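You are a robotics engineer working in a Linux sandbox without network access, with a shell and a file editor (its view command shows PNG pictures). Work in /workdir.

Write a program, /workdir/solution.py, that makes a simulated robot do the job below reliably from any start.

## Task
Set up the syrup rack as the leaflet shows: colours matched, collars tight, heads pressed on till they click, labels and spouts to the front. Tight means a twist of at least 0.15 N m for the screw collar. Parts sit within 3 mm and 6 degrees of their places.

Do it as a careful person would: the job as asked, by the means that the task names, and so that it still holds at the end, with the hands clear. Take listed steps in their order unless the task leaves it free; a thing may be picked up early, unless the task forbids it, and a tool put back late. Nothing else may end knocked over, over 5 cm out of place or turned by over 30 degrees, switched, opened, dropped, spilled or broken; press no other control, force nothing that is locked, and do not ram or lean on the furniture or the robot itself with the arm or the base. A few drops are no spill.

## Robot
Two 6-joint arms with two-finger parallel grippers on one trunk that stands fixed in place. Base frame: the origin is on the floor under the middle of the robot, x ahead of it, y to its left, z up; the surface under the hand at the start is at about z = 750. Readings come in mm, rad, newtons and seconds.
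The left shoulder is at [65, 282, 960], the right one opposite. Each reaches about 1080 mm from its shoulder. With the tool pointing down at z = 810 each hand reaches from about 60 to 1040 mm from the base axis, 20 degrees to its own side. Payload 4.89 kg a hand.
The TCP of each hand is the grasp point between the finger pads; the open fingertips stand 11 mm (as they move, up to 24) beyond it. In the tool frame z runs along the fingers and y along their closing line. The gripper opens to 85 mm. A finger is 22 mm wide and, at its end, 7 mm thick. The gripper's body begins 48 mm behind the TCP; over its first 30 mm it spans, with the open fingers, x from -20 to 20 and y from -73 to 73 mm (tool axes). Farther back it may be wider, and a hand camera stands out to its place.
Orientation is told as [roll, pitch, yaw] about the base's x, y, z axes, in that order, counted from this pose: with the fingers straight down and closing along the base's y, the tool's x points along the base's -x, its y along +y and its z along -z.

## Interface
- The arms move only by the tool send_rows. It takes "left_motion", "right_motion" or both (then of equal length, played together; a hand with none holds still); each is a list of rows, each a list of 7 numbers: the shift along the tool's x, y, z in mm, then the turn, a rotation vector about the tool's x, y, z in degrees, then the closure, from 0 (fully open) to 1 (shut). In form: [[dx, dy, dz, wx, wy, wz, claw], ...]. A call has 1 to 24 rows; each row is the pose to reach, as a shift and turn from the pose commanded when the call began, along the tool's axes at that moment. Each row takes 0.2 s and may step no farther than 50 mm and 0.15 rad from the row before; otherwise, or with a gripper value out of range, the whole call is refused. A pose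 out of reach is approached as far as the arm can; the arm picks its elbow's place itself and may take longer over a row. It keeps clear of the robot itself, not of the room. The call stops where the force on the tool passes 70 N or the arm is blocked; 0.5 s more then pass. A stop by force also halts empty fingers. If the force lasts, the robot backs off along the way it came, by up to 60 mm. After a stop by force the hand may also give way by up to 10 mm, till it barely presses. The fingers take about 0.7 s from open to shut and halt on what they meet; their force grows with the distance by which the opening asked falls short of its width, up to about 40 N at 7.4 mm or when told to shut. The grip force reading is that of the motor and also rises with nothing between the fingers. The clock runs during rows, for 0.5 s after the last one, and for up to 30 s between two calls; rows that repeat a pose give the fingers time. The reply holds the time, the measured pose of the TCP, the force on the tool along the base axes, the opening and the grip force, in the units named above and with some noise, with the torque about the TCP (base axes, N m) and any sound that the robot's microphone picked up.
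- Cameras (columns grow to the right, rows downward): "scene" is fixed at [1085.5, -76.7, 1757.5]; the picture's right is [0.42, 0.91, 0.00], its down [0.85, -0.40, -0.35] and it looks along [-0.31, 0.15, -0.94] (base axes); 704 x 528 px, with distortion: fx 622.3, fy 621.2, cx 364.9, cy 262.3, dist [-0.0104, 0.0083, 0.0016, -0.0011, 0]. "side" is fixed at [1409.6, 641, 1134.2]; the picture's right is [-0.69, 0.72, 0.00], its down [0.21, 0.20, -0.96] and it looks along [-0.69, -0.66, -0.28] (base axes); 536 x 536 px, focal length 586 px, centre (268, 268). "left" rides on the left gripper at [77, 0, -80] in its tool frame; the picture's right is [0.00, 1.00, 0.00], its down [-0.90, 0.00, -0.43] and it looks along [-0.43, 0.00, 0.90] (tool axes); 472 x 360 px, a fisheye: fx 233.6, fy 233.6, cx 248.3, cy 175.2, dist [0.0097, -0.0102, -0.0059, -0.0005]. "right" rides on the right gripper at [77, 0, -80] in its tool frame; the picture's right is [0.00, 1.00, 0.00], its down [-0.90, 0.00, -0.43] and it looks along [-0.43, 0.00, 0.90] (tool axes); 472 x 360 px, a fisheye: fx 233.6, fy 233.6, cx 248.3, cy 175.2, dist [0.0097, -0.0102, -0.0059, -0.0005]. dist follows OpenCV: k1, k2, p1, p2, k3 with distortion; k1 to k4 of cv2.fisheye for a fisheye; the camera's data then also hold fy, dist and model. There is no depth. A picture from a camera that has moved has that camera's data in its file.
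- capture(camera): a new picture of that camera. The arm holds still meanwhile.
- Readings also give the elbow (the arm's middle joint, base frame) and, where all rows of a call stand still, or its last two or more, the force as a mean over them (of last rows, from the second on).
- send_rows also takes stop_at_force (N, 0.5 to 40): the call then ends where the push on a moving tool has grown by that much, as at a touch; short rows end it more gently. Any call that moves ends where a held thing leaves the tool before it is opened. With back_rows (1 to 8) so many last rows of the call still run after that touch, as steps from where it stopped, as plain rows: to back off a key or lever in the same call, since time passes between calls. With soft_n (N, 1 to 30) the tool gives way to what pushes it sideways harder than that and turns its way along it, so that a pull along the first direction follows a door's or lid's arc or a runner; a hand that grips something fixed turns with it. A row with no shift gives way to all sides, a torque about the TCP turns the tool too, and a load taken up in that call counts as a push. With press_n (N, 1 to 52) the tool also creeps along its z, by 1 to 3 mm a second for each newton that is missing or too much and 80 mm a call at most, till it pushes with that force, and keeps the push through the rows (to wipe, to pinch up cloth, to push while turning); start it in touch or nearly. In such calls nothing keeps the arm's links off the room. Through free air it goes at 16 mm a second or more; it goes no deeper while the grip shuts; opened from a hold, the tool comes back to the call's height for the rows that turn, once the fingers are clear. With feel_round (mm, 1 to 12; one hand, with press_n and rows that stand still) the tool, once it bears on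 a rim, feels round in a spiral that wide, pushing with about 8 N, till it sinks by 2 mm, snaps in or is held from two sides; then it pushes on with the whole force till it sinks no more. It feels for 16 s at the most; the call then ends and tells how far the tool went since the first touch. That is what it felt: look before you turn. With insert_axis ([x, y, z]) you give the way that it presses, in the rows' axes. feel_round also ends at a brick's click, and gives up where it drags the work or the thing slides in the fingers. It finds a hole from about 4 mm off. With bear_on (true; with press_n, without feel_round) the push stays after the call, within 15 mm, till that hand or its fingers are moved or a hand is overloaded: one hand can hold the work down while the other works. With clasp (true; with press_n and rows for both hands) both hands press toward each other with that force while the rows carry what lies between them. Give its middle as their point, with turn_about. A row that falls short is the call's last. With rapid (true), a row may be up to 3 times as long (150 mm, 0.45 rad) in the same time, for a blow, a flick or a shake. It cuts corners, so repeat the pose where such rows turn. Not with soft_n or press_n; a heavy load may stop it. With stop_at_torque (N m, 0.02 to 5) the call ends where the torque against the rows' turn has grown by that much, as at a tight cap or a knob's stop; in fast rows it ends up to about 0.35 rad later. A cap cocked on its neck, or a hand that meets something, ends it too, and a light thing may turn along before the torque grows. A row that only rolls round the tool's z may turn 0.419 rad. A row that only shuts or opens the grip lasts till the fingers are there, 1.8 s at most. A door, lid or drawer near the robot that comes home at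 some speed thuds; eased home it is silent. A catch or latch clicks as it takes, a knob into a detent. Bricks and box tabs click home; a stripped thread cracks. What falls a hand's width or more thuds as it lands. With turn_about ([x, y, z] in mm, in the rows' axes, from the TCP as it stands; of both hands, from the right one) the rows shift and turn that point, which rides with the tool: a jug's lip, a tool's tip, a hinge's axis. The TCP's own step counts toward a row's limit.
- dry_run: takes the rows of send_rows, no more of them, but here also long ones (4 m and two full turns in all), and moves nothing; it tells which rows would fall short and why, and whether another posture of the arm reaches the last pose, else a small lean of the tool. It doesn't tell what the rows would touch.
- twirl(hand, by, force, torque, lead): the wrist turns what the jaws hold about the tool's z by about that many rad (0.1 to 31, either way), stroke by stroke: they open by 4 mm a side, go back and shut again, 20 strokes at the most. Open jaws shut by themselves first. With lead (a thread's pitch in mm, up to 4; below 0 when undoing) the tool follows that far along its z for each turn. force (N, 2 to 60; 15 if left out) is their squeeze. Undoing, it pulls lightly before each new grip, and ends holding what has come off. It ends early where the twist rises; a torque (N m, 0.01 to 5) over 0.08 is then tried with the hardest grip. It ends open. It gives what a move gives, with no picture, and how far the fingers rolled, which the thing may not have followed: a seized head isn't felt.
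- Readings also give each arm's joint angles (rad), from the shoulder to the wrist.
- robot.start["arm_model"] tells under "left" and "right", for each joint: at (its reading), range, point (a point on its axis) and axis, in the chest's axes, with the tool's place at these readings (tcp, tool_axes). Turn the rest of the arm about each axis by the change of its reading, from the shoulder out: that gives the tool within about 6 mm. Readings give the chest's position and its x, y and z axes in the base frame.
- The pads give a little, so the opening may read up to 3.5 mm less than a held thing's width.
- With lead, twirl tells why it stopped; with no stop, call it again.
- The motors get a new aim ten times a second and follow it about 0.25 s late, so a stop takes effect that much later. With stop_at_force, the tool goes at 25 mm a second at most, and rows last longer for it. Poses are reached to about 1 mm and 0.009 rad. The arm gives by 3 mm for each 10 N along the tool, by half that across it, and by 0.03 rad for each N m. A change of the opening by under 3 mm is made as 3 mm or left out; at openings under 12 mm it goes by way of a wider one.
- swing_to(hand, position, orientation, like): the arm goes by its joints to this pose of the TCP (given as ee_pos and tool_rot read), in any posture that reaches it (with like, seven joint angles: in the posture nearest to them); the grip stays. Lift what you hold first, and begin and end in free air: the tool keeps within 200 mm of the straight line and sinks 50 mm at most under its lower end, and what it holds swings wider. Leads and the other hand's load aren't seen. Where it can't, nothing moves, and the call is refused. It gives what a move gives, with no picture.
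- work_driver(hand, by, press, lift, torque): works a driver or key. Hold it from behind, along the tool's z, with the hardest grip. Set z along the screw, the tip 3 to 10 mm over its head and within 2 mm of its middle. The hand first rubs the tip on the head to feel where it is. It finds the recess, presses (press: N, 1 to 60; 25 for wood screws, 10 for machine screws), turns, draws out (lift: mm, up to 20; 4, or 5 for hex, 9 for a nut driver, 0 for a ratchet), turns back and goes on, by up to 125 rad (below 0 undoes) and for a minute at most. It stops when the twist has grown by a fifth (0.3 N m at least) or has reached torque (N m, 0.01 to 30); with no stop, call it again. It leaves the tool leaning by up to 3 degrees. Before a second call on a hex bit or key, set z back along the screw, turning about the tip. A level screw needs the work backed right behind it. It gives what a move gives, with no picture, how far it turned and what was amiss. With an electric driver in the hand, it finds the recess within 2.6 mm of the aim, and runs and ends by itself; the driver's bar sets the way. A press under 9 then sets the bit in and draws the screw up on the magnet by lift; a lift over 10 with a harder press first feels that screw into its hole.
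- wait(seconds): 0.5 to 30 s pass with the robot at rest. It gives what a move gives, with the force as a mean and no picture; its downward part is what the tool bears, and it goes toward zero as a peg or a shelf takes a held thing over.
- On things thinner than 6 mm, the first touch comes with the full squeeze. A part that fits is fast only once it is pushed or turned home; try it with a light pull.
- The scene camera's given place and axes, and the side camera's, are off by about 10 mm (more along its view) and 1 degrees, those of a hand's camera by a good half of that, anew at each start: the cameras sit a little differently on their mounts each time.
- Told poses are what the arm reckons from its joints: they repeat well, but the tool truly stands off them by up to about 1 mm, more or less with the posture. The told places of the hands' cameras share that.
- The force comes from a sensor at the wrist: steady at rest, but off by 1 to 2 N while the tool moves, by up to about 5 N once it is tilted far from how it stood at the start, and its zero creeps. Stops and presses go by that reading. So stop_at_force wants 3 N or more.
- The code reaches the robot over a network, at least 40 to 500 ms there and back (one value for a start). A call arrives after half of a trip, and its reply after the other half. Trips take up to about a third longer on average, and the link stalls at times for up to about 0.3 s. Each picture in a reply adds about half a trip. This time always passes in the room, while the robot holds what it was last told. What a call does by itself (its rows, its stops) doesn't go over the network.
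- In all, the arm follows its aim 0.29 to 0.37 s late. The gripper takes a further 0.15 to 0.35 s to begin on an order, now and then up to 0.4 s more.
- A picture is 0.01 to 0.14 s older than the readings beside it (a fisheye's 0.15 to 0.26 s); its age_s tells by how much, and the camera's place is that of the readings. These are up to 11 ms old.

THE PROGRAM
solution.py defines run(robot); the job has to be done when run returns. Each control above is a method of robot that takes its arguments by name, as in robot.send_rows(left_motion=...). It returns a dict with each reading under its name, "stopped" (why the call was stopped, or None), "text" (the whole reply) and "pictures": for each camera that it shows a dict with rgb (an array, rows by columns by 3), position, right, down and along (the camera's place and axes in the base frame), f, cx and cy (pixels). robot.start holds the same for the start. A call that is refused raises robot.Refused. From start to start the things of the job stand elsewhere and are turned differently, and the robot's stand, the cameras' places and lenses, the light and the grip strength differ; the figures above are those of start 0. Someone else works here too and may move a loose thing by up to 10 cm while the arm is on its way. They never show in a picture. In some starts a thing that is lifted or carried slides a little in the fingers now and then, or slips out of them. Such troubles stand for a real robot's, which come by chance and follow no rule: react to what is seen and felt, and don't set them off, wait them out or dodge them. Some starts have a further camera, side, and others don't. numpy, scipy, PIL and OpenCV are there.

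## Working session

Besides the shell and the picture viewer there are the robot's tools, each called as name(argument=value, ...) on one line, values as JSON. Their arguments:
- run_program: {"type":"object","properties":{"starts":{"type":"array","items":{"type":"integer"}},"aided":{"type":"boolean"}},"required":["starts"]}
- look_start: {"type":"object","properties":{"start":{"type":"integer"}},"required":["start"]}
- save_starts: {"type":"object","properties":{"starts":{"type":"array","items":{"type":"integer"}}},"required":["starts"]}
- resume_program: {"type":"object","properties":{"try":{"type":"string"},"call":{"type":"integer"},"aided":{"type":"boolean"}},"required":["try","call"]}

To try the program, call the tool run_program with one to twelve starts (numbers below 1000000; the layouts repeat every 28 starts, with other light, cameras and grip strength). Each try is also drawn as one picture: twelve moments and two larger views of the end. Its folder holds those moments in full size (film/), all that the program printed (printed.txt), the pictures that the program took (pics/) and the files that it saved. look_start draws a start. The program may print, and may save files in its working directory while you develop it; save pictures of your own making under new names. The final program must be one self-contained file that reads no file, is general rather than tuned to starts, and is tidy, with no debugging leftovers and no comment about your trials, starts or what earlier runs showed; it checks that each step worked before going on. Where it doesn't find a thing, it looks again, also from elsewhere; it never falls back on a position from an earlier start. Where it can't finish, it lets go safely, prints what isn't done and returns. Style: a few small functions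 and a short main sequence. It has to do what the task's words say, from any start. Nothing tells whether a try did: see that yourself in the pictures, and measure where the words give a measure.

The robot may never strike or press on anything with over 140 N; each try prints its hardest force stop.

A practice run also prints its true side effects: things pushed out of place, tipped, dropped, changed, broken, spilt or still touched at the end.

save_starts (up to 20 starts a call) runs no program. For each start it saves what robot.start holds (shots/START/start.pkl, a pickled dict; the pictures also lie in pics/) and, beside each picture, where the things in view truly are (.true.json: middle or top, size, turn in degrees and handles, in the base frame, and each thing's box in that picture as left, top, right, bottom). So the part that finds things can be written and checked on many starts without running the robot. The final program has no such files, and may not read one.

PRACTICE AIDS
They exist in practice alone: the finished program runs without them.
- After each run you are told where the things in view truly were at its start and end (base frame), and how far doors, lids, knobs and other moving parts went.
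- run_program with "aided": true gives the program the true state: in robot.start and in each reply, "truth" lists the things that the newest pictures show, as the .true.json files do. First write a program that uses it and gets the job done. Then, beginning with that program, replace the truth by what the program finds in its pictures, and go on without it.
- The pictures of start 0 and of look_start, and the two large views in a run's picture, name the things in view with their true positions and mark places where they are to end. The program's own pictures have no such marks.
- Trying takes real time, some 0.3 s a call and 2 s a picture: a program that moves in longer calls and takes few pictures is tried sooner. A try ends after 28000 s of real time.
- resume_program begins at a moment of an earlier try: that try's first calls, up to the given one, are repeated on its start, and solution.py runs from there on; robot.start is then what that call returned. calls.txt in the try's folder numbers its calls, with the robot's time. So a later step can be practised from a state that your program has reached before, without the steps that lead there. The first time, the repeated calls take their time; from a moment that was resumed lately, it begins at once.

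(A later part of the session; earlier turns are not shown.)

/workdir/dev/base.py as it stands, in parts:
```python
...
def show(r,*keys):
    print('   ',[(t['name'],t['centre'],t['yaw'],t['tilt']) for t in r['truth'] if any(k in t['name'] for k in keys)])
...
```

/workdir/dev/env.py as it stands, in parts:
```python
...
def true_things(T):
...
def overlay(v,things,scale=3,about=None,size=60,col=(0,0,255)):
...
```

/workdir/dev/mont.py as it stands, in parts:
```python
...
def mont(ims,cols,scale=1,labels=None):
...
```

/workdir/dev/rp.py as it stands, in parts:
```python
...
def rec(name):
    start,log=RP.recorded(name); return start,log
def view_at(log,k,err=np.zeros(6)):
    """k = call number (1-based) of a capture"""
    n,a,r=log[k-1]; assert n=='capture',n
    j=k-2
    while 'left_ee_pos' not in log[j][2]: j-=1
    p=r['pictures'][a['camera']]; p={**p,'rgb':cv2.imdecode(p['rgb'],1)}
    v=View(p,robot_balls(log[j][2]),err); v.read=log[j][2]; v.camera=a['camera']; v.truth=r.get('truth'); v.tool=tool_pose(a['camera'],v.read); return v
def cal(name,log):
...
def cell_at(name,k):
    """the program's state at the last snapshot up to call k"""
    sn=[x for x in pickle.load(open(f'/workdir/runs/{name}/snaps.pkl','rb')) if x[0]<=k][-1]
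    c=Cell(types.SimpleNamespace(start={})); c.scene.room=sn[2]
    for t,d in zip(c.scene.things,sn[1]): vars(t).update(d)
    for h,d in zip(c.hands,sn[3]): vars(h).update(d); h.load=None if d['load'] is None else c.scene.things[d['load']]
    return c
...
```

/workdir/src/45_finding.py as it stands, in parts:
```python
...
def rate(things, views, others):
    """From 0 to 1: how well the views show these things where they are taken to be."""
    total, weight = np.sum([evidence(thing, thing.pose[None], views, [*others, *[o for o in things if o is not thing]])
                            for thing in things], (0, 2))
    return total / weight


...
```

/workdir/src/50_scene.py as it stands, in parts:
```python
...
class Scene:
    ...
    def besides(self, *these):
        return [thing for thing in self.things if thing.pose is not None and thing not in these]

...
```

run_program(starts=[1001,1003,1008,1013,1018,1021,1023,1027,1029,1035,1049,1052], aided=true)

```text
start 1001: the program ran to its end; ended at 1197 s after 406 calls; force stops 0; side effects: none; picture: runs/025_start1001/film.png
truly, at the start (base frame, mm): syrup rack middle [727.0, -102.0, 768.0], turned 73.0 degrees; vanilla flask middle [899.0, -345.0, 825.0], turned -172.0 degrees; cream pump middle [695.0, 160.0, 840.0], turned 90.0 degrees; caramel flask middle [718.0, -310.0, 825.0], turned 132.0 degrees; orange pump middle [695.0, 232.0, 840.0], turned 90.0 degrees; mint flask middle [801.0, -478.0, 775.0], turned -5.0 degrees; green pump middle [695.0, 88.0, 840.0], turned 90.0 degrees; screw collar middle [865.0, 88.0, 766.0], turned 90.0 degrees; cream pump head middle [804.0, 217.0, 768.0], turned 36.0 degrees; screw collar middle [865.0, 160.0, 766.0], turned 90.0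 degrees; orange pump head middle [794.0, 88.0, 768.0], turned 90.0 degrees; screw collar middle [865.0, 232.0, 766.0], turned 90.0 degrees; green pump head middle [794.0, 160.0, 768.0], turned 90.0 degrees; coffee cup middle [452.0, 192.0, 784.0], turned -177.0 degrees; leaflet middle [515.0, -119.0, 883.0], turned 89.0 degrees; saucer middle [554.0, 370.0, 761.0], turned -93.0 degrees
truly, at the end (base frame, mm): syrup rack middle [703.0, -95.0, 768.0], turned 73.0 degrees; vanilla flask middle [681.0, -163.0, 827.0], turned 73.0 degrees; cream pump middle [681.0, -163.0, 858.0], turned 162.0 degrees; caramel flask middle [703.0, -95.0, 827.0], turned 74.0 degrees; orange pump middle [703.0, -95.0, 858.0], turned 139.0 degrees; mint flask middle [724.0, -26.0, 827.0], turned 73.0 degrees; green pump middle [724.0, -26.0, 858.0], turned 152.0 degrees; screw collar middle [703.0, -95.0, 892.0], turned -47.0 degrees; cream pump head middle [695.0, -168.0, 939.0], turned 72.0 degrees; screw collar middle [681.0, -163.0, 892.0], turned -31.0 degrees; orange pump head middle [717.0, -99.0, 939.0], turned 74.0 degrees; screw collar middle [724.0, -26.0, 892.0], turned -35.0 degrees; green pump head middle [737.0, -31.0, 939.0], turned 72.0 degrees; wooden tray middle [476.0, -525.0, 757.0], turned 93.0 degrees; saucer middle [554.0, 370.0, 761.0], turned -93.0 degrees
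175 the green pump is not where it was
270 the fingers did not get the collar

start 1003: the program ran to its end; ended at 1384 s after 497 calls; force stops 0; side effects: none; picture: runs/025_start1003/film.png
truly, at the start (base frame, mm): syrup rack middle [785.0, -12.0, 768.0], turned -161.0 degrees; vanilla flask middle [959.0, -439.0, 775.0], turned -84.0 degrees; cream pump middle [745.0, 210.0, 840.0], turned 90.0 degrees; caramel flask middle [729.0, -143.0, 787.0], turned 104.0 degrees; orange pump middle [745.0, 282.0, 840.0], turned 90.0 degrees; mint flask middle [879.0, -341.0, 825.0], turned -165.0 degrees; green pump middle [745.0, 138.0, 840.0], turned 90.0 degrees; screw collar middle [915.0, 138.0, 766.0], turned 90.0 degrees; cream pump head middle [844.0, 282.0, 768.0], turned 90.0 degrees; screw collar middle [915.0, 210.0, 766.0], turned 90.0 degrees; orange pump head middle [844.0, 138.0, 768.0], turned 90.0 degrees; screw collar middle [915.0, 282.0, 766.0], turned 90.0 degrees; green pump head middle [844.0, 210.0, 768.0], turned 90.0 degrees; leaflet middle [540.0, -50.0, 883.0], turned 90.0 degrees; coffee cup middle [506.0, 240.0, 784.0], turned -180.0 degrees; saucer middle [530.0, 423.0, 761.0], turned -83.0 degrees
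truly, at the end (base frame, mm): syrup rack middle [760.0, -25.0, 768.0], turned -136.0 degrees; vanilla flask middle [813.0, 25.0, 827.0], turned -136.0 degrees; cream pump middle [813.0, 25.0, 858.0], turned 101.0 degrees; caramel flask middle [761.0, -25.0, 827.0], turned -135.0 degrees; orange pump middle [760.0, -26.0, 858.0], turned -44.0 degrees; mint flask middle [708.0, -74.0, 827.0], turned -137.0 degrees; green pump middle [708.0, -75.0, 858.0], turned -32.0 degrees; screw collar middle [708.0, -74.0, 892.0], turned 114.0 degrees; cream pump head middle [804.0, 35.0, 939.0], turned -137.0 degrees; screw collar middle [761.0, -25.0, 892.0], turned 147.0 degrees; orange pump head middle [751.0, -16.0, 939.0], turned -137.0 degrees; screw collar middle [813.0, 25.0, 892.0], turned 118.0 degrees; green pump head middle [699.0, -65.0, 939.0], turned -137.0 degrees; wooden tray middle [528.0, -475.0, 757.0], turned 89.0 degrees; saucer middle [530.0, 423.0, 761.0], turned -83.0 degrees; cloth napkin middle [385.0, 279.0, 752.0], its own corners [[336.0, 340.0, 751.0], [330.0, 326.0, 753.0], [335.0, 328.0, 753.0], [336.0, 333.0, 755.0]], 28% lying open
184 the orange pump is not where it was
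198 the orange pump is not where it was
210 the orange pump is not where it was
222 the orange pump is not where it was

start 1008: the program ran to its end; ended at 1303 s after 436 calls; force stops 0; side effects: none; picture: runs/025_start1008/film.png
truly, at the start (base frame, mm): syrup rack middle [838.0, -17.0, 768.0], turned 161.0 degrees; vanilla flask middle [895.0, -273.0, 825.0], turned 0.0 degrees; cream pump middle [745.0, 260.0, 840.0], turned 90.0 degrees; caramel flask middle [638.0, -237.0, 817.0], turned 85.0 degrees; orange pump middle [745.0, 332.0, 840.0], turned 90.0 degrees; mint flask middle [809.0, -236.0, 825.0], turned 16.0 degrees; green pump middle [745.0, 188.0, 840.0], turned 90.0 degrees; screw collar middle [915.0, 188.0, 766.0], turned 90.0 degrees; cream pump head middle [844.0, 332.0, 768.0], turned 90.0 degrees; screw collar middle [915.0, 260.0, 766.0], turned 90.0 degrees; orange pump head middle [844.0, 188.0, 768.0], turned 90.0 degrees; screw collar middle [915.0, 332.0, 766.0], turned 90.0 degrees; green pump head middle [844.0, 260.0, 768.0], turned 90.0 degrees; coffee cup middle [520.0, 289.0, 784.0], turned 178.0 degrees; leaflet middle [546.0, -7.0, 883.0], turned 89.0 degrees; wide draining board middle [830.0, 260.0, 814.0], turned 90.0 degrees
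truly, at the end (base frame, mm): syrup rack middle [767.0, -31.0, 768.0], turned -127.0 degrees; vanilla flask middle [811.0, 27.0, 827.0], turned -126.0 degrees; cream pump middle [811.0, 27.0, 858.0], turned 82.0 degrees; caramel flask middle [768.0, -31.0, 827.0], turned -126.0 degrees; orange pump middle [767.0, -31.0, 858.0], turned 78.0 degrees; mint flask middle [724.0, -88.0, 827.0], turned -127.0 degrees; green pump middle [724.0, -88.0, 858.0], turned 10.0 degrees; screw collar middle [724.0, -88.0, 892.0], turned 123.0 degrees; cream pump head middle [800.0, 35.0, 939.0], turned -126.0 degrees; screw collar middle [768.0, -31.0, 892.0], turned 128.0 degrees; orange pump head middle [756.0, -22.0, 939.0], turned -127.0 degrees; screw collar middle [811.0, 27.0, 892.0], turned 131.0 degrees; green pump head middle [713.0, -80.0, 939.0], turned -126.0 degrees; saucer middle [564.0, 453.0, 761.0], turned -79.0 degrees; wooden tray middle [518.0, -391.0, 757.0], turned 91.0 degrees; cloth napkin middle [385.0, 329.0, 752.0], its own corners [[336.0, 390.0, 751.0], [330.0, 376.0, 753.0], [335.0, 378.0, 753.0], [336.0, 383.0, 755.0]], 28% lying open
148 the cream pump has shifted
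151 the cream pump has shifted
186 the green pump is not where it was
197 the green pump is not where it was
289 the fingers did not get the collar

start 1013: the program ran to its end; ended at 979 s after 344 calls; force stops 0; side effects: none; picture: runs/025_start1013/film.png
truly, at the start (base frame, mm): syrup rack middle [710.0, -82.0, 768.0], turned -134.0 degrees; vanilla flask middle [848.0, -245.0, 825.0], turned 168.0 degrees; cream pump middle [645.0, 210.0, 840.0], turned 90.0 degrees; caramel flask middle [629.0, -342.0, 825.0], turned -99.0 degrees; orange pump middle [645.0, 282.0, 840.0], turned 90.0 degrees; mint flask middle [728.0, -276.0, 825.0], turned -17.0 degrees; green pump middle [645.0, 138.0, 840.0], turned 90.0 degrees; screw collar middle [815.0, 138.0, 766.0], turned 90.0 degrees; cream pump head middle [744.0, 282.0, 768.0], turned 90.0 degrees; screw collar middle [832.0, 209.0, 766.0], turned 12.0 degrees; orange pump head middle [744.0, 138.0, 768.0], turned 90.0 degrees; screw collar middle [815.0, 282.0, 766.0], turned 90.0 degrees; green pump head middle [718.0, 221.0, 768.0], turned 52.0 degrees; leaflet middle [455.0, -72.0, 883.0], turned 88.0 degrees; wide draining board middle [730.0, 210.0, 814.0], turned 90.0 degrees; narrow draining board middle [720.0, -290.0, 753.0], turned 90.0 degrees
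truly, at the end (base frame, mm): syrup rack middle [710.0, -82.0, 768.0], turned -134.0 degrees; vanilla flask middle [761.0, -31.0, 827.0], turned -133.0 degrees; cream pump middle [761.0, -31.0, 858.0], turned -39.0 degrees; caramel flask middle [711.0, -82.0, 827.0], turned -134.0 degrees; orange pump middle [711.0, -82.0, 858.0], turned -69.0 degrees; mint flask middle [661.0, -134.0, 827.0], turned -134.0 degrees; green pump middle [660.0, -134.0, 858.0], turned -46.0 degrees; screw collar middle [661.0, -134.0, 892.0], turned 116.0 degrees; cream pump head middle [751.0, -22.0, 939.0], turned -133.0 degrees; screw collar middle [761.0, -31.0, 892.0], turned 95.0 degrees; orange pump head middle [701.0, -73.0, 939.0], turned -134.0 degrees; screw collar middle [711.0, -82.0, 892.0], turned 118.0 degrees; green pump head middle [651.0, -124.0, 939.0], turned -135.0 degrees; saucer middle [415.0, 428.0, 761.0], turned -83.0 degrees; wooden tray middle [381.0, -471.0, 757.0], turned 93.0 degrees; coffee cup middle [389.0, 236.0, 784.0], turned -176.0 degrees

start 1018: the program ran to its end; ended at 1324 s after 486 calls; force stops 0; side effects: none; picture: runs/025_start1018/film.png
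truly, at the start (base frame, mm): syrup rack middle [850.0, 93.0, 768.0], turned 37.0 degrees; vanilla flask middle [923.0, -77.0, 823.0], turned 141.0 degrees; cream pump middle [745.0, 360.0, 840.0], turned 90.0 degrees; caramel flask middle [959.0, -187.0, 825.0], turned -99.0 degrees; orange pump middle [745.0, 432.0, 840.0], turned 90.0 degrees; mint flask middle [827.0, -287.0, 775.0], turned -177.0 degrees; green pump middle [745.0, 288.0, 840.0], turned 90.0 degrees; screw collar middle [915.0, 288.0, 766.0], turned 90.0 degrees; cream pump head middle [844.0, 432.0, 768.0], turned 90.0 degrees; screw collar middle [915.0, 360.0, 766.0], turned 90.0 degrees; orange pump head middle [844.0, 288.0, 768.0], turned 90.0 degrees; screw collar middle [915.0, 432.0, 766.0], turned 90.0 degrees; green pump head middle [836.0, 354.0, 768.0], turned -22.0 degrees; leaflet middle [571.0, 99.0, 883.0], turned 88.0 degrees; coffee cup middle [518.0, 380.0, 784.0], turned -179.0 degrees; cloth napkin middle [385.0, 429.0, 752.0], its own corners [[336.0, 490.0, 751.0], [330.0, 476.0, 753.0], [335.0, 478.0, 753.0], [336.0, 483.0, 755.0]], 28% lying open
truly, at the end (base frame, mm): syrup rack middle [737.0, 60.0, 768.0], turned 91.0 degrees; vanilla flask middle [739.0, -13.0, 827.0], turned 92.0 degrees; cream pump middle [740.0, -12.0, 858.0], turned -165.0 degrees; caramel flask middle [738.0, 59.0, 827.0], turned 92.0 degrees; orange pump middle [738.0, 59.0, 858.0], turned -178.0 degrees; mint flask middle [737.0, 132.0, 827.0], turned 91.0 degrees; green pump middle [737.0, 132.0, 858.0], turned 172.0 degrees; screw collar middle [737.0, 132.0, 892.0], turned -7.0 degrees; cream pump head middle [754.0, -13.0, 939.0], turned 89.0 degrees; screw collar middle [739.0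, -13.0, 892.0], turned 54.0 degrees; orange pump head middle [751.0, 59.0, 939.0], turned 90.0 degrees; screw collar middle [738.0, 59.0, 892.0], turned -18.0 degrees; green pump head middle [751.0, 132.0, 939.0], turned 90.0 degrees; saucer middle [521.0, 566.0, 761.0], turned -62.0 degrees; coffee cup middle [518.0, 380.0, 784.0], turned -179.0 degrees; cloth napkin middle [385.0, 429.0, 752.0], its own corners [[336.0, 490.0, 751.0], [330.0, 476.0, 753.0], [335.0, 478.0, 753.0], [336.0, 483.0, 755.0]], 28% lying open
175 the cream pump slipped out of the fingers

start 1021: the program ran to its end; ended at 1022 s after 372 calls; force stops 0; side effects: none; picture: runs/025_start1021/film.png
truly, at the start (base frame, mm): syrup rack middle [746.0, 8.0, 768.0], turned 163.0 degrees; vanilla flask middle [854.0, -238.0, 825.0], turned 76.0 degrees; cream pump middle [645.0, 260.0, 840.0], turned 90.0 degrees; caramel flask middle [622.0, -276.0, 825.0], turned -131.0 degrees; orange pump middle [645.0, 332.0, 840.0], turned 90.0 degrees; mint flask middle [741.0, -278.0, 825.0], turned 29.0 degrees; green pump middle [645.0, 188.0, 840.0], turned 90.0 degrees; screw collar middle [815.0, 188.0, 766.0], turned 90.0 degrees; cream pump head middle [744.0, 332.0, 768.0], turned 90.0 degrees; screw collar middle [815.0, 260.0, 766.0], turned 90.0 degrees; orange pump head middle [744.0, 188.0, 768.0], turned 90.0 degrees; screw collar middle [831.0, 342.0, 766.0], turned 133.0 degrees; green pump head middle [751.0, 271.0, 768.0], turned 138.0 degrees; wide draining board middle [730.0, 260.0, 814.0], turned 90.0 degrees; coffee cup middle [394.0, 286.0, 784.0], turned -175.0 degrees; saucer middle [423.0, 453.0, 761.0], turned -103.0 degrees
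truly, at the end (base frame, mm): syrup rack middle [732.0, 24.0, 768.0], turned 162.0 degrees; vanilla flask middle [801.0, 2.0, 827.0], turned 163.0 degrees; cream pump middle [801.0, 2.0, 858.0], turned -92.0 degrees; caramel flask middle [732.0, 23.0, 827.0], turned 163.0 degrees; orange pump middle [732.0, 24.0, 858.0], turned -100.0 degrees; mint flask middle [663.0, 45.0, 827.0], turned 163.0 degrees; green pump middle [663.0, 45.0, 858.0], turned -98.0 degrees; screw collar middle [663.0, 45.0, 892.0], turned 90.0 degrees; cream pump head middle [805.0, 15.0, 939.0], turned 160.0 degrees; screw collar middle [732.0, 23.0, 892.0], turned 87.0 degrees; orange pump head middle [737.0, 37.0, 939.0], turned 162.0 degrees; screw collar middle [801.0, 2.0, 892.0], turned 120.0 degrees; green pump head middle [667.0, 58.0, 939.0], turned 163.0 degrees; saucer middle [423.0, 453.0, 761.0], turned -103.0 degrees; wooden tray middle [435.0, -426.0, 757.0], turned 90.0 degrees; coffee cup middle [394.0, 286.0, 784.0], turned -175.0 degrees

start 1023: the program ran to its end; ended at 1189 s after 427 calls; force stops 0; side effects: none; picture: runs/025_start1023/film.png
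truly, at the start (base frame, mm): syrup rack middle [700.0, -23.0, 768.0], turned -7.0 degrees; vanilla flask middle [688.0, -104.0, 797.0], turned -97.0 degrees; cream pump middle [645.0, 260.0, 840.0], turned 90.0 degrees; caramel flask middle [623.0, -274.0, 825.0], turned 69.0 degrees; orange pump middle [645.0, 332.0, 840.0], turned 90.0 degrees; mint flask middle [718.0, -273.0, 825.0], turned -156.0 degrees; green pump middle [645.0, 188.0, 840.0], turned 90.0 degrees; screw collar middle [815.0, 188.0, 766.0], turned 90.0 degrees; cream pump head middle [744.0, 332.0, 768.0], turned 90.0 degrees; screw collar middle [815.0, 260.0, 766.0], turned 90.0 degrees; orange pump head middle [744.0, 188.0, 768.0], turned 90.0 degrees; screw collar middle [815.0, 332.0, 766.0], turned 90.0 degrees; green pump head middle [744.0, 260.0, 768.0], turned 90.0 degrees; coffee cup middle [419.0, 292.0, 784.0], turned 177.0 degrees; wide draining board middle [730.0, 260.0, 814.0], turned 90.0 degrees; leaflet middle [440.0, 0.0, 883.0], turned 90.0 degrees
truly, at the end (base frame, mm): syrup rack middle [700.0, -23.0, 768.0], turned -7.0 degrees; vanilla flask middle [629.0, -15.0, 827.0], turned -7.0 degrees; cream pump middle [628.0, -15.0, 858.0], turned 91.0 degrees; caramel flask middle [700.0, -23.0, 827.0], turned -5.0 degrees; orange pump middle [700.0, -23.0, 858.0], turned 97.0 degrees; mint flask middle [772.0, -32.0, 827.0], turned -7.0 degrees; green pump middle [772.0, -32.0, 858.0], turned 81.0 degrees; screw collar middle [700.0, -23.0, 892.0], turned -110.0 degrees; cream pump head middle [627.0, -29.0, 939.0], turned -8.0 degrees; screw collar middle [629.0, -15.0, 892.0], turned -112.0 degrees; orange pump head middle [698.0, -37.0, 939.0], turned -7.0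 degrees; screw collar middle [772.0, -32.0, 892.0], turned -91.0 degrees; green pump head middle [770.0, -45.0, 939.0], turned -6.0 degrees; saucer middle [425.0, 459.0, 761.0], turned -76.0 degrees; wooden tray middle [418.0, -409.0, 757.0], turned 83.0 degrees; coffee cup middle [419.0, 292.0, 784.0], turned 177.0 degrees
51 the cream flask slipped out of the fingers
176 the green pump is not where it was
221 the green pump has shifted

start 1027: the program ran to its end; ended at 1116 s after 395 calls; force stops 0; side effects: none; picture: runs/025_start1027/film.png
truly, at the start (base frame, mm): syrup rack middle [721.0, -2.0, 768.0], turned -47.0 degrees; vanilla flask middle [808.0, -230.0, 825.0], turned 87.0 degrees; cream pump middle [645.0, 260.0, 840.0], turned 90.0 degrees; caramel flask middle [665.0, -304.0, 825.0], turned 48.0 degrees; orange pump middle [645.0, 332.0, 840.0], turned 90.0 degrees; mint flask middle [788.0, -156.0, 785.0], turned 128.0 degrees; green pump middle [645.0, 188.0, 840.0], turned 90.0 degrees; screw collar middle [815.0, 188.0, 766.0], turned 90.0 degrees; cream pump head middle [744.0, 332.0, 768.0], turned 90.0 degrees; screw collar middle [815.0, 260.0, 766.0], turned 90.0 degrees; orange pump head middle [744.0, 188.0, 768.0], turned 90.0 degrees; screw collar middle [815.0, 332.0, 766.0], turned 90.0 degrees; green pump head middle [744.0, 260.0, 768.0], turned 90.0 degrees; leaflet middle [447.0, -19.0, 883.0], turned 89.0 degrees; coffee cup middle [452.0, 283.0, 784.0], turned -176.0 degrees; narrow draining board middle [713.0, -261.0, 753.0], turned 86.0 degrees
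truly, at the end (base frame, mm): syrup rack middle [721.0, -1.0, 768.0], turned -47.0 degrees; vanilla flask middle [673.0, 51.0, 827.0], turned -48.0 degrees; cream pump middle [673.0, 51.0, 858.0], turned 45.0 degrees; caramel flask middle [722.0, -2.0, 827.0], turned -47.0 degrees; orange pump middle [721.0, -2.0, 858.0], turned 43.0 degrees; mint flask middle [771.0, -54.0, 827.0], turned -47.0 degrees; green pump middle [771.0, -54.0, 858.0], turned 57.0 degrees; screw collar middle [771.0, -54.0, 892.0], turned -156.0 degrees; cream pump head middle [663.0, 41.0, 939.0], turned -47.0 degrees; screw collar middle [722.0, -2.0, 892.0], turned -157.0 degrees; orange pump head middle [711.0, -11.0, 939.0], turned -49.0 degrees; screw collar middle [673.0, 51.0, 892.0], turned -157.0 degrees; green pump head middle [760.0, -64.0, 939.0], turned -48.0 degrees; saucer middle [421.0, 460.0, 761.0], turned -101.0 degrees; wooden tray middle [381.0, -410.0, 757.0], turned 88.0 degrees; coffee cup middle [452.0, 283.0, 784.0], turned -176.0 degrees
52 the fingers did not get the green flask
72 the fingers did not get the green flask
185 the orange pump is not where it was

start 1029: the program ran to its end; ended at 1166 s after 403 calls; force stops 0; side effects: none; picture: runs/025_start1029/film.png
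truly, at the start (base frame, mm): syrup rack middle [727.0, -102.0, 768.0], turned 73.0 degrees; vanilla flask middle [899.0, -345.0, 825.0], turned -172.0 degrees; cream pump middle [695.0, 160.0, 840.0], turned 90.0 degrees; caramel flask middle [718.0, -310.0, 825.0], turned 132.0 degrees; orange pump middle [695.0, 232.0, 840.0], turned 90.0 degrees; mint flask middle [801.0, -478.0, 775.0], turned -5.0 degrees; green pump middle [695.0, 88.0, 840.0], turned 90.0 degrees; screw collar middle [865.0, 88.0, 766.0], turned 90.0 degrees; cream pump head middle [804.0, 217.0, 768.0], turned 36.0 degrees; screw collar middle [865.0, 160.0, 766.0], turned 90.0 degrees; orange pump head middle [794.0, 88.0, 768.0], turned 90.0 degrees; screw collar middle [865.0, 232.0, 766.0], turned 90.0 degrees; green pump head middle [794.0, 160.0, 768.0], turned 90.0 degrees; leaflet middle [515.0, -119.0, 883.0], turned 89.0 degrees; coffee cup middle [452.0, 192.0, 784.0], turned -177.0 degrees; saucer middle [554.0, 370.0, 761.0], turned -93.0 degrees
truly, at the end (base frame, mm): syrup rack middle [688.0, -87.0, 768.0], turned 85.0 degrees; vanilla flask middle [681.0, -159.0, 827.0], turned 86.0 degrees; cream pump middle [681.0, -159.0, 858.0], turned 176.0 degrees; caramel flask middle [687.0, -87.0, 827.0], turned 82.0 degrees; orange pump middle [688.0, -87.0, 858.0], turned 147.0 degrees; mint flask middle [695.0, -16.0, 827.0], turned 85.0 degrees; green pump middle [695.0, -16.0, 858.0], turned -176.0 degrees; screw collar middle [681.0, -159.0, 892.0], turned -27.0 degrees; cream pump head middle [695.0, -161.0, 939.0], turned 82.0 degrees; screw collar middle [687.0, -87.0, 892.0], turned -27.0 degrees; orange pump head middle [701.0, -88.0, 939.0], turned 86.0 degrees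; screw collar middle [695.0, -16.0, 892.0], turned -28.0 degrees; green pump head middle [708.0, -18.0, 939.0], turned 85.0 degrees; wooden tray middle [476.0, -525.0, 757.0], turned 93.0 degrees; saucer middle [554.0, 370.0, 761.0], turned -93.0 degrees

start 1035: the program ran to its end; ended at 1128 s after 371 calls; force stops 0; side effects: none; picture: runs/025_start1035/film.png
truly, at the start (base frame, mm): syrup rack middle [694.0, 0.0, 768.0], turned -58.0 degrees; vanilla flask middle [788.0, -241.0, 825.0], turned 62.0 degrees; cream pump middle [645.0, 260.0, 840.0], turned 90.0 degrees; caramel flask middle [528.0, -320.0, 785.0], turned -54.0 degrees; orange pump middle [645.0, 332.0, 840.0], turned 90.0 degrees; mint flask middle [672.0, -191.0, 825.0], turned -76.0 degrees; green pump middle [645.0, 188.0, 840.0], turned 90.0 degrees; screw collar middle [827.0, 200.0, 766.0], turned 77.0 degrees; cream pump head middle [744.0, 332.0, 768.0], turned 90.0 degrees; screw collar middle [815.0, 260.0, 766.0], turned 90.0 degrees; orange pump head middle [744.0, 188.0, 768.0], turned 90.0 degrees; screw collar middle [831.0, 323.0, 766.0], turned -67.0 degrees; green pump head middle [744.0, 260.0, 768.0], turned 90.0 degrees; coffee cup middle [475.0, 281.0, 784.0], turned 180.0 degrees; leaflet middle [440.0, 0.0, 883.0], turned 90.0 degrees; wide draining board middle [730.0, 260.0, 814.0], turned 90.0 degrees
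truly, at the end (base frame, mm): syrup rack middle [694.0, 0.0, 768.0], turned -58.0 degrees; vanilla flask middle [655.0, 61.0, 827.0], turned -56.0 degrees; cream pump middle [655.0, 61.0, 858.0], turned 34.0 degrees; caramel flask middle [695.0, 0.0, 827.0], turned -57.0 degrees; orange pump middle [694.0, 0.0, 858.0], turned 29.0 degrees; mint flask middle [733.0, -61.0, 827.0], turned -56.0 degrees; green pump middle [733.0, -60.0, 858.0], turned 35.0 degrees; screw collar middle [733.0, -61.0, 892.0], turned -148.0 degrees; cream pump head middle [644.0, 53.0, 939.0], turned -55.0 degrees; screw collar middle [695.0, 0.0, 892.0], turned -157.0 degrees; orange pump head middle [683.0, -7.0, 939.0], turned -58.0 degrees; screw collar middle [655.0, 61.0, 892.0], turned 48.0 degrees; green pump head middle [721.0, -68.0, 939.0], turned -57.0 degrees; saucer middle [412.0, 454.0, 761.0], turned -100.0 degrees; wooden tray middle [396.0, -398.0, 757.0], turned 97.0 degrees; coffee cup middle [475.0, 281.0, 784.0], turned 180.0 degrees

start 1049: the program ran to its end; ended at 6921 s after 2032 calls; force stops 0; side effects: none; picture: runs/025_start1049/film.png
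truly, at the start (base frame, mm): syrup rack middle [746.0, 8.0, 768.0], turned 163.0 degrees; vanilla flask middle [854.0, -238.0, 825.0], turned 76.0 degrees; cream pump middle [645.0, 260.0, 840.0], turned 90.0 degrees; caramel flask middle [622.0, -276.0, 825.0], turned -131.0 degrees; orange pump middle [645.0, 332.0, 840.0], turned 90.0 degrees; mint flask middle [741.0, -278.0, 825.0], turned 29.0 degrees; green pump middle [645.0, 188.0, 840.0], turned 90.0 degrees; screw collar middle [815.0, 188.0, 766.0], turned 90.0 degrees; cream pump head middle [744.0, 332.0, 768.0], turned 90.0 degrees; screw collar middle [815.0, 260.0, 766.0], turned 90.0 degrees; orange pump head middle [744.0, 188.0, 768.0], turned 90.0 degrees; screw collar middle [831.0, 342.0, 766.0], turned 133.0 degrees; green pump head middle [751.0, 271.0, 768.0], turned 138.0 degrees; narrow draining board middle [724.0, -229.0, 753.0], turned 90.0 degrees; leaflet middle [462.0, -22.0, 883.0], turned 94.0 degrees; wide draining board middle [730.0, 260.0, 814.0], turned 90.0 degrees
truly, at the end (base frame, mm): syrup rack middle [730.0, 25.0, 768.0], turned 162.0 degrees; vanilla flask middle [798.0, 4.0, 827.0], turned 163.0 degrees; cream pump middle [799.0, 5.0, 858.0], turned 104.0 degrees; caramel flask middle [730.0, 27.0, 827.0], turned 162.0 degrees; orange pump middle [729.0, 26.0, 858.0], turned -107.0 degrees; mint flask middle [662.0, 46.0, 827.0], turned 161.0 degrees; green pump middle [662.0, 47.0, 858.0], turned -105.0 degrees; screw collar middle [730.0, 27.0, 896.0], turned -113.0 degrees; cream pump head middle [803.0, 18.0, 939.0], turned 160.0 degrees; screw collar middle [798.0, 4.0, 892.0], turned 54.0 degrees; orange pump head middle [755.0, 187.0, 768.0], turned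 89.0 degrees; screw collar middle [662.0, 46.0, 896.0], turned -64.0 degrees; green pump head middle [763.0, 269.0, 768.0], turned 139.0 degrees; saucer middle [423.0, 453.0, 761.0], turned -103.0 degrees; wooden tray middle [435.0, -426.0, 757.0], turned 90.0 degrees; coffee cup middle [394.0, 286.0, 784.0], turned -175.0 degrees
207 the collar is not to be seen in its place
291 the collar is nowhere to be seen
374 the collar is nowhere to be seen
458 the collar is nowhere to be seen
545 the collar is nowhere to be seen
635 no hand has a free grip on the collar
647 no hand has a free grip on the collar
658 no hand has a free grip on the collar
669 no hand has a free grip on the collar
680 no hand has a free grip on the collar
692 no hand has a free grip on the collar
704 no hand has a free grip on the collar
733 the collar is not to be seen in its place
807 the collar is nowhere to be seen
882 the collar is nowhere to be seen
956 the collar is nowhere to be seen
1042 the fingers did not get the collar
1133 no hand has a free grip on the collar
1201 the collar is nowhere to be seen
1279 the collar is nowhere to be seen
1350 the collar is nowhere to be seen
1429 the collar is nowhere to be seen
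1507 the collar is nowhere to be seen
1586 the collar is nowhere to be seen
1586 Not done: the orange set, from its collar on.
1586 Not done: the green set, from its collar on.
1590 the cream head has shifted
1592 the cream head has shifted
1602 the fingers did not get the cream head
1708 the fingers did not get the cream head
1719 no hand has a free grip on the cream head
1809 no hand has a free grip on the cream head
1822 no hand has a free grip on the cream head
1912 no hand has a free grip on the cream head

start 1052: the program ran to its end; ended at 6443 s after 1966 calls; force stops 0; side effects: none; picture: runs/025_start1052/film.png
truly, at the start (base frame, mm): syrup rack middle [734.0, -29.0, 768.0], turned -141.0 degrees; vanilla flask middle [850.0, -297.0, 825.0], turned 103.0 degrees; cream pump middle [645.0, 260.0, 840.0], turned 90.0 degrees; caramel flask middle [611.0, -297.0, 825.0], turned -151.0 degrees; orange pump middle [645.0, 332.0, 840.0], turned 90.0 degrees; mint flask middle [716.0, -264.0, 825.0], turned 115.0 degrees; green pump middle [645.0, 188.0, 840.0], turned 90.0 degrees; screw collar middle [815.0, 188.0, 766.0], turned 90.0 degrees; cream pump head middle [724.0, 339.0, 768.0], turned 46.0 degrees; screw collar middle [815.0, 260.0, 766.0], turned 90.0 degrees; orange pump head middle [744.0, 188.0, 768.0], turned 90.0 degrees; screw collar middle [805.0, 344.0, 766.0], turned 10.0 degrees; green pump head middle [744.0, 260.0, 768.0], turned 90.0 degrees; leaflet middle [454.0, -29.0, 883.0], turned 91.0 degrees; coffee cup middle [416.0, 290.0, 784.0], turned -180.0 degrees; saucer middle [466.0, 474.0, 761.0], turned -102.0 degrees
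truly, at the end (base frame, mm): syrup rack middle [734.0, -29.0, 768.0], turned -141.0 degrees; vanilla flask middle [790.0, 15.0, 827.0], turned -141.0 degrees; cream pump middle [789.0, 15.0, 858.0], turned -43.0 degrees; caramel flask middle [734.0, -28.0, 827.0], turned -142.0 degrees; orange pump middle [734.0, -28.0, 858.0], turned -59.0 degrees; mint flask middle [678.0, -73.0, 827.0], turned -140.0 degrees; green pump middle [678.0, -73.0, 858.0], turned 27.0 degrees; screw collar middle [678.0, -73.0, 892.0], turned 114.0 degrees; cream pump head middle [656.0, 299.0, 768.0], turned -172.0 degrees; screw collar middle [790.0, 15.0, 892.0], turned 114.0 degrees; orange pump head middle [743.0, 188.0, 768.0], turned 90.0 degrees; screw collar middle [734.0, -28.0, 896.0], turned -122.0 degrees; green pump head middle [669.0, -62.0, 939.0], turned -141.0 degrees; saucer middle [466.0, 474.0, 761.0], turned -102.0 degrees; wooden tray middle [380.0, -422.0, 757.0], turned 94.0 degrees; coffee cup middle [411.0, 304.0, 784.0], turned -172.0 degrees
123 the orange pump is not where it was
155 the green pump is not where it was
251 the collar is not to be seen in its place
339 the collar is nowhere to be seen
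388 the collar is nowhere to be seen
456 the collar is nowhere to be seen
498 the collar is nowhere to be seen
588 the collar is nowhere to be seen
667 the collar is nowhere to be seen
724 the collar is nowhere to be seen
766 the collar is nowhere to be seen
853 the collar is nowhere to be seen
893 the collar is nowhere to be seen
945 the collar is nowhere to be seen
1005 Not done: the orange set, from its collar on.
1089 the fingers did not get the cream head
1170 the cream head is not where it was
1256 the fingers did not get the cream head
1324 the cream head is nowhere to be seen
1399 the cream head is nowhere to be seen
1473 the cream head is nowhere to be seen
1551 the cream head is nowhere to be seen
1627 the cream head is nowhere to be seen
1718 the cream head is nowhere to be seen
1763 the cream head is nowhere to be seen
1834 no hand has a free grip on the cream head
1906 the cream head is not where it was
1924 the fingers did not get the green head
1964 Not done: the cream set, from its head on.
```

```bash
cd /workdir; cat cache/fall[01].txt | cut -c1-120; for s in 1001 1003 1008 1018 1023 1027 1052; do echo == $s; grep -B2 -E 'PRINT|MOVED' runs/025_start$s/trace.txt | grep -E 'PRINT|MOVED|confirm' | awk '$1<300' | cut -c1-150 | tr -s ' ' | head -22; done
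```

```text
BAD 128 507 orange true t 161 z 766.0 got t15 z756.6 e [ -0.3   2.6 -11.2] r 0.57
bad 1 of 50 174 s
BAD 114 502 orange true t 180 z 768.0 got t178 z767.8 e [ 6.6 -8.7 -0.4] r 0.53
bad 1 of 49 430 s
== 1001
 57 !! MOVED mint flask [ 722. -515. 820.] -> [ 725. -514. 819.] yaw 91.0 91.0 tilt 3 0 in tool [ 4.8 -0.2 21.6] [ 3.6 0.8 24.6]
175 PRINT the green pump is not where it was
263 confirm [collar+0] -> 0.91 (866.2 232.2 766.0 h-2.7 t0.0) err[ 0.2 0.2 -0. ] true h90.0 t0
265 !! MOVED screw collar2 [866. 232. 766.] -> [860. 166. 766.] yaw 90.0 86.0 tilt 0 0 in tool [-0.2 0.2 76.7] [ 4.1 -66.1 17.1]
270 PRINT the fingers did not get the collar
== 1003
184 PRINT the orange pump is not where it was
198 PRINT the orange pump is not where it was
210 PRINT the orange pump is not where it was
222 PRINT the orange pump is not where it was
258 !! MOVED green pump [ 736. 31. 1024.] -> [ 706. -73. 1008.] yaw -155.0 -55.0 tilt 0 0 in tool [ 0.1 -1.5 67.3] [ 0.6 1.6 67.7]
== 1008
148 PRINT the cream pump has shifted
151 PRINT the cream pump has shifted
186 PRINT the green pump is not where it was
197 PRINT the green pump is not where it was
282 confirm [collar+0] -> 0.94 (915.6 189.2 766.0 h0.0 t0.0) err[-0.4 1.2 -0. ] true h90.0 t0
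284 !! MOVED screw collar0 [916. 188. 766.] -> [917. 269. 766.] yaw 90.0 91.0 tilt 0 0 in tool [ 0.6 -0.9 77.2] [-40.6 68.4 16.8]
289 PRINT the fingers did not get the collar
== 1018
120 !! MOVED vanilla flask [ 695. -438. 864.] -> [ 739. -11. 1000.] yaw 0.0 91.0 tilt 0 0 in tool [ 0.4 0.4 31.9] [ 0.3 0.4 37.7]
175 PRINT the cream pump slipped out of the fingers
== 1023
 51 !! MOVED vanilla flask [ 688. -105. 843.] -> [688. -90. 802.] yaw -97.0 -97.0 tilt 68 63 in tool [-16.7 0.8 28.7] [101.6 1. 153.3]
 51 PRINT the cream flask slipped out of the fingers
176 PRINT the green pump is not where it was
221 PRINT the green pump has shifted
231 confirm [green flask+0] -> 0.61 (770.6 -33.3 826.5 h-8.6 t0.0) err[-0.4 -1.3 -0.5] true h-9.0 t0
234 !! MOVED mint flask [771. -32. 827.] -> [772. -35. 828.] yaw -9.0 -7.0 tilt 0 3
235 !! MOVED mint flask [772. -35. 828.] -> [771. -32. 827.] yaw -7.0 -7.0 tilt 3 0 in tool [ 2.5 -0.4 98.5] [-0.8 -0.7 99.6]
235 !! MOVED green pump [774. -37. 860.] -> [771. -32. 858.] yaw 77.0 80.0 tilt 2 0 in tool [ 5. -1.5 66.5] [-0.8 -0.7 68.6]
== 1027
 45 confirm [green flask+0] -> 0.71 (788.4 -156.3 785.0 h128.6 t90.3) FACES? err[ 0.4 -0.3 -0. ] true h128.0 t90
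 52 PRINT the fingers did not get the green flask
 65 confirm [green flask+0] -> 0.68 (788.6 -156.8 785.3 h128.3 t90.3) FACES? err[0.6 0.2 0.3] true h128.0 t90
 71 !! MOVED mint flask [ 788. -157. 785.] -> [ 790. -161. 782.] yaw 128.0 125.0 tilt 90 90 in tool [-32.5 -0. 8.2] [-33.3 4.9 10.5]
 72 !! MOVED mint flask [ 790. -161. 782.] -> [ 794. -164. 778.] yaw 125.0 86.0 tilt 90 92 in tool [-33.3 4.9 10.5] [-31.8 10.1 88.3]
 72 PRINT the fingers did not get the green flask
185 PRINT the orange pump is not where it was
== 1052
123 PRINT the orange pump is not where it was
155 PRINT the green pump is not where it was
251 confirm [orange flask+2] -> 0.45 (733.3 -27.1 896.5 h-139.9 t0.0) err[-0.7 0.9 0.5] true h-122.0 t0
251 PRINT the collar is not to be seen in its place
```

```bash
cd /workdir; cat > dev/show.py <<'E'
# show.py RUN:CALL:thing[:size] ... -> view/a.png with the program's belief drawn on the picture
exec(open('/workdir/dev/rp.py').read())
ims=[];L_=[];R={}
for a in sys.argv[1:]:
    name,k,what,*size=a.split(':'); k=int(k); size=int(size[0]) if size else 60
    if name not in R: R={name:rec(name)[1]}
    L=R[name]; E=cal(name,L)
    while L[k-1][0]!='capture': k-=1
    v=view_at(L,k,E[L[k-1][1]['camera']]); sc=cell_at(name,k).scene
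    col,kind=what.split('_') if '_' in what else (None,what)
    t=getattr(sc,kind) if col is None else getattr(sc,kind+'s')[col]
    im=overlay(v,[t],3,t.place,size); raw=overlay(v,[],3,t.place,size)
    ims+=[cv2.resize(x,(240,240),interpolation=cv2.INTER_AREA) for x in (raw,im)]; L_+=[f'{name[9:]}:{k}','%.2f'%rate([t],[v],sc.besides(t))]
cv2.imwrite('view/a.png',mont(ims,6,1,L_))
E
r=025_start; python3 dev/show.py ${r}1001:175:green_pump ${r}1003:184:orange_pump ${r}1003:198:orange_pump ${r}1008:148:cream_pump ${r}1008:186:green_pump ${r}1023:176:green_pump ${r}1027:185:orange_pump ${r}1052:123:orange_pump ${r}1052:155:green_pump ${r}1052:251:orange_collar ${r}1049:207:orange_collar ${r}1049:733:green_collar
```

```text
(no output)
```

View /workdir/view/a.png

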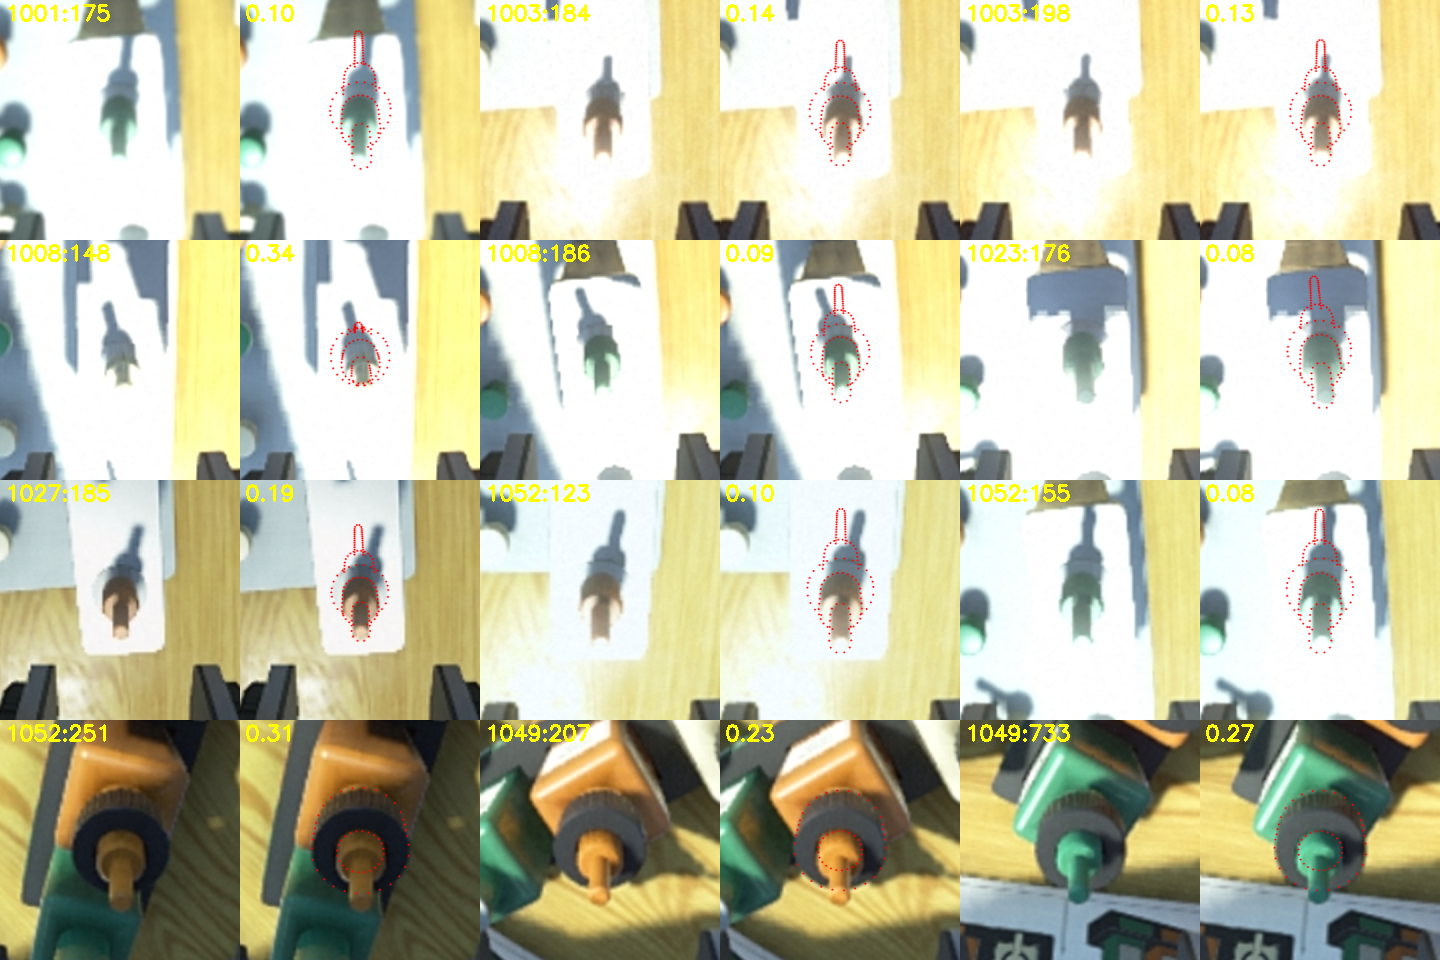

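```bash
cd /workdir; grep -E 'cream head' runs/025_start1052/trace.txt | cut -c1-190 | tr -s ' ' | head -14; grep -E 'cream head' runs/025_start1049/trace.txt | cut -c1-190 | tr -s ' '| head -8; cat > dev/t27.py <<'E'
exec(open('/workdir/dev/rp.py').read())
ims=[];Ls=[]
for name,k0 in (('025_start1052',1005),('025_start1049',1586)):
    st,L=rec(name); E=cal(name,L); ks=[k+1 for k,e in enumerate(L) if e[0]=='capture']
    for k in ks[12:15]+[k for k in ks if k>k0][:5]:
        v=view_at(L,k,E[L[k-1][1]['camera']]); t=[x for x in true_things([t for j in ks[:15] for t in L[j-1][2]['truth']]) if str(x)=='cream head'][0]
        ims.append(cv2.resize(overlay(v,[],3,t.place,55),(330,330))); Ls.append('%d %.2f'%(k,rate([t],[v],[])))
cv2.imwrite('view/a.png',mont(ims,4,1,Ls))
E
python3 dev/t27.py
```

```text
 40 locate cream head -> (713.7 349.5 768.5 h50.0 t0.0) 0.46 None UNSURE 
 40 adopt cream head (713.7 349.5 768.5 h50.0 t0.0) -> (713.7 349.5 768.5 h49.9 t0.0) err[0.4 1.5 0.5] true h46.0 t0
 40 find cream head -> 0.46 (713.7 349.5 768.5 h49.9 t0.0) UNSURE err[0.4 1.5 0.5] true h46.0 t0
1015 locate cream head True -> (711.9 350.8 766.2 h45.0 t3.4) 0.43 (713.7 349.5 768.5 h49.9 t0.0) UNSURE err[1.4 0.5 0.5] true h46.0 t0
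1015 locate cream head True -> (458.1 175.0 766.1 h-150.1 t104.7) 0.25 (713.7 349.5 768.5 h49.9 t0.0) UNSURE err[1.4 0.5 0.5] true h46.0 t0
1030 locate cream head True -> (553.8 -61.2 768.5 h-52.9 t102.4) 0.33 (713.7 349.5 768.5 h49.9 t0.0) UNSURE err[1.4 0.5 0.5] true h46.0 t0
1046 locate cream head True -> (553.5 -47.5 765.4 h-18.1 t97.3) 0.41 (713.7 349.5 768.5 h49.9 t0.0) UNSURE err[1.4 0.5 0.5] true h46.0 t0
1056 locate cream head True -> (553.0 -63.0 765.1 h-136.2 t103.5) 0.35 (713.7 349.5 768.5 h49.9 t0.0) UNSURE err[1.4 0.5 0.5] true h46.0 t0
1056 locate cream head True -> (552.0 -92.9 772.5 h-46.1 t112.5) 0.32 (713.7 349.5 768.5 h49.9 t0.0) UNSURE err[1.4 0.5 0.5] true h46.0 t0
1067 locate cream head True -> (551.4 -87.1 770.6 h-58.3 t104.1) 0.34 (713.7 349.5 768.5 h49.9 t0.0) UNSURE err[1.4 0.5 0.5] true h46.0 t0
1067 locate cream head True -> (667.2 154.3 768.1 h-145.7 t0.0) 0.25 (713.7 349.5 768.5 h49.9 t0.0) UNSURE err[1.4 0.5 0.5] true h46.0 t0
1079 locate cream head True -> (656.7 185.2 766.6 h77.7 t88.7) 0.24 (713.7 349.5 768.5 h49.9 t0.0) UNSURE err[1.4 0.5 0.5] true h46.0 t0
1079 adopt cream head (711.9 350.8 766.2 h45.0 t3.4) -> (712.0 351.3 768.5 h46.7 t0.0) err[-0.8 1.7 0.5] true h46.0 t0
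1079 put_on_head cream head cream
 40 locate cream head -> (729.4 333.7 768.5 h92.2 t0.0) 0.54 None UNSURE 
 40 adopt cream head (729.4 333.7 768.5 h92.2 t0.0) -> (729.4 333.7 768.5 h92.1 t0.0) err[-0.6 2.3 0.5] true h90.0 t0
 40 find cream head -> 0.54 (729.4 333.7 768.5 h92.1 t0.0) err[-0.6 2.3 0.5] true h90.0 t0
1586 put_on_head cream head cream
1586 plan cream head -> (729.4 333.7 768.5 h92.1 t0.0) err[0.4 2.3 0.5] true h90.0 t0
1586 fetch cream head -> (729.4 333.7 768.5 h92.1 t0.0) err[0.4 2.3 0.5] true h90.0 t0
1586 stand_aside cream head
1586 plan cream head -> left (13.1 -17.0 17.4 h-13.0 t135.0) (545.0 385.0 762.5 h90.0 t0.0) (729.4 333.7 768.5 h92.1 t0.0) err[0.4 2.3 0.5] true h90.0 t0
```

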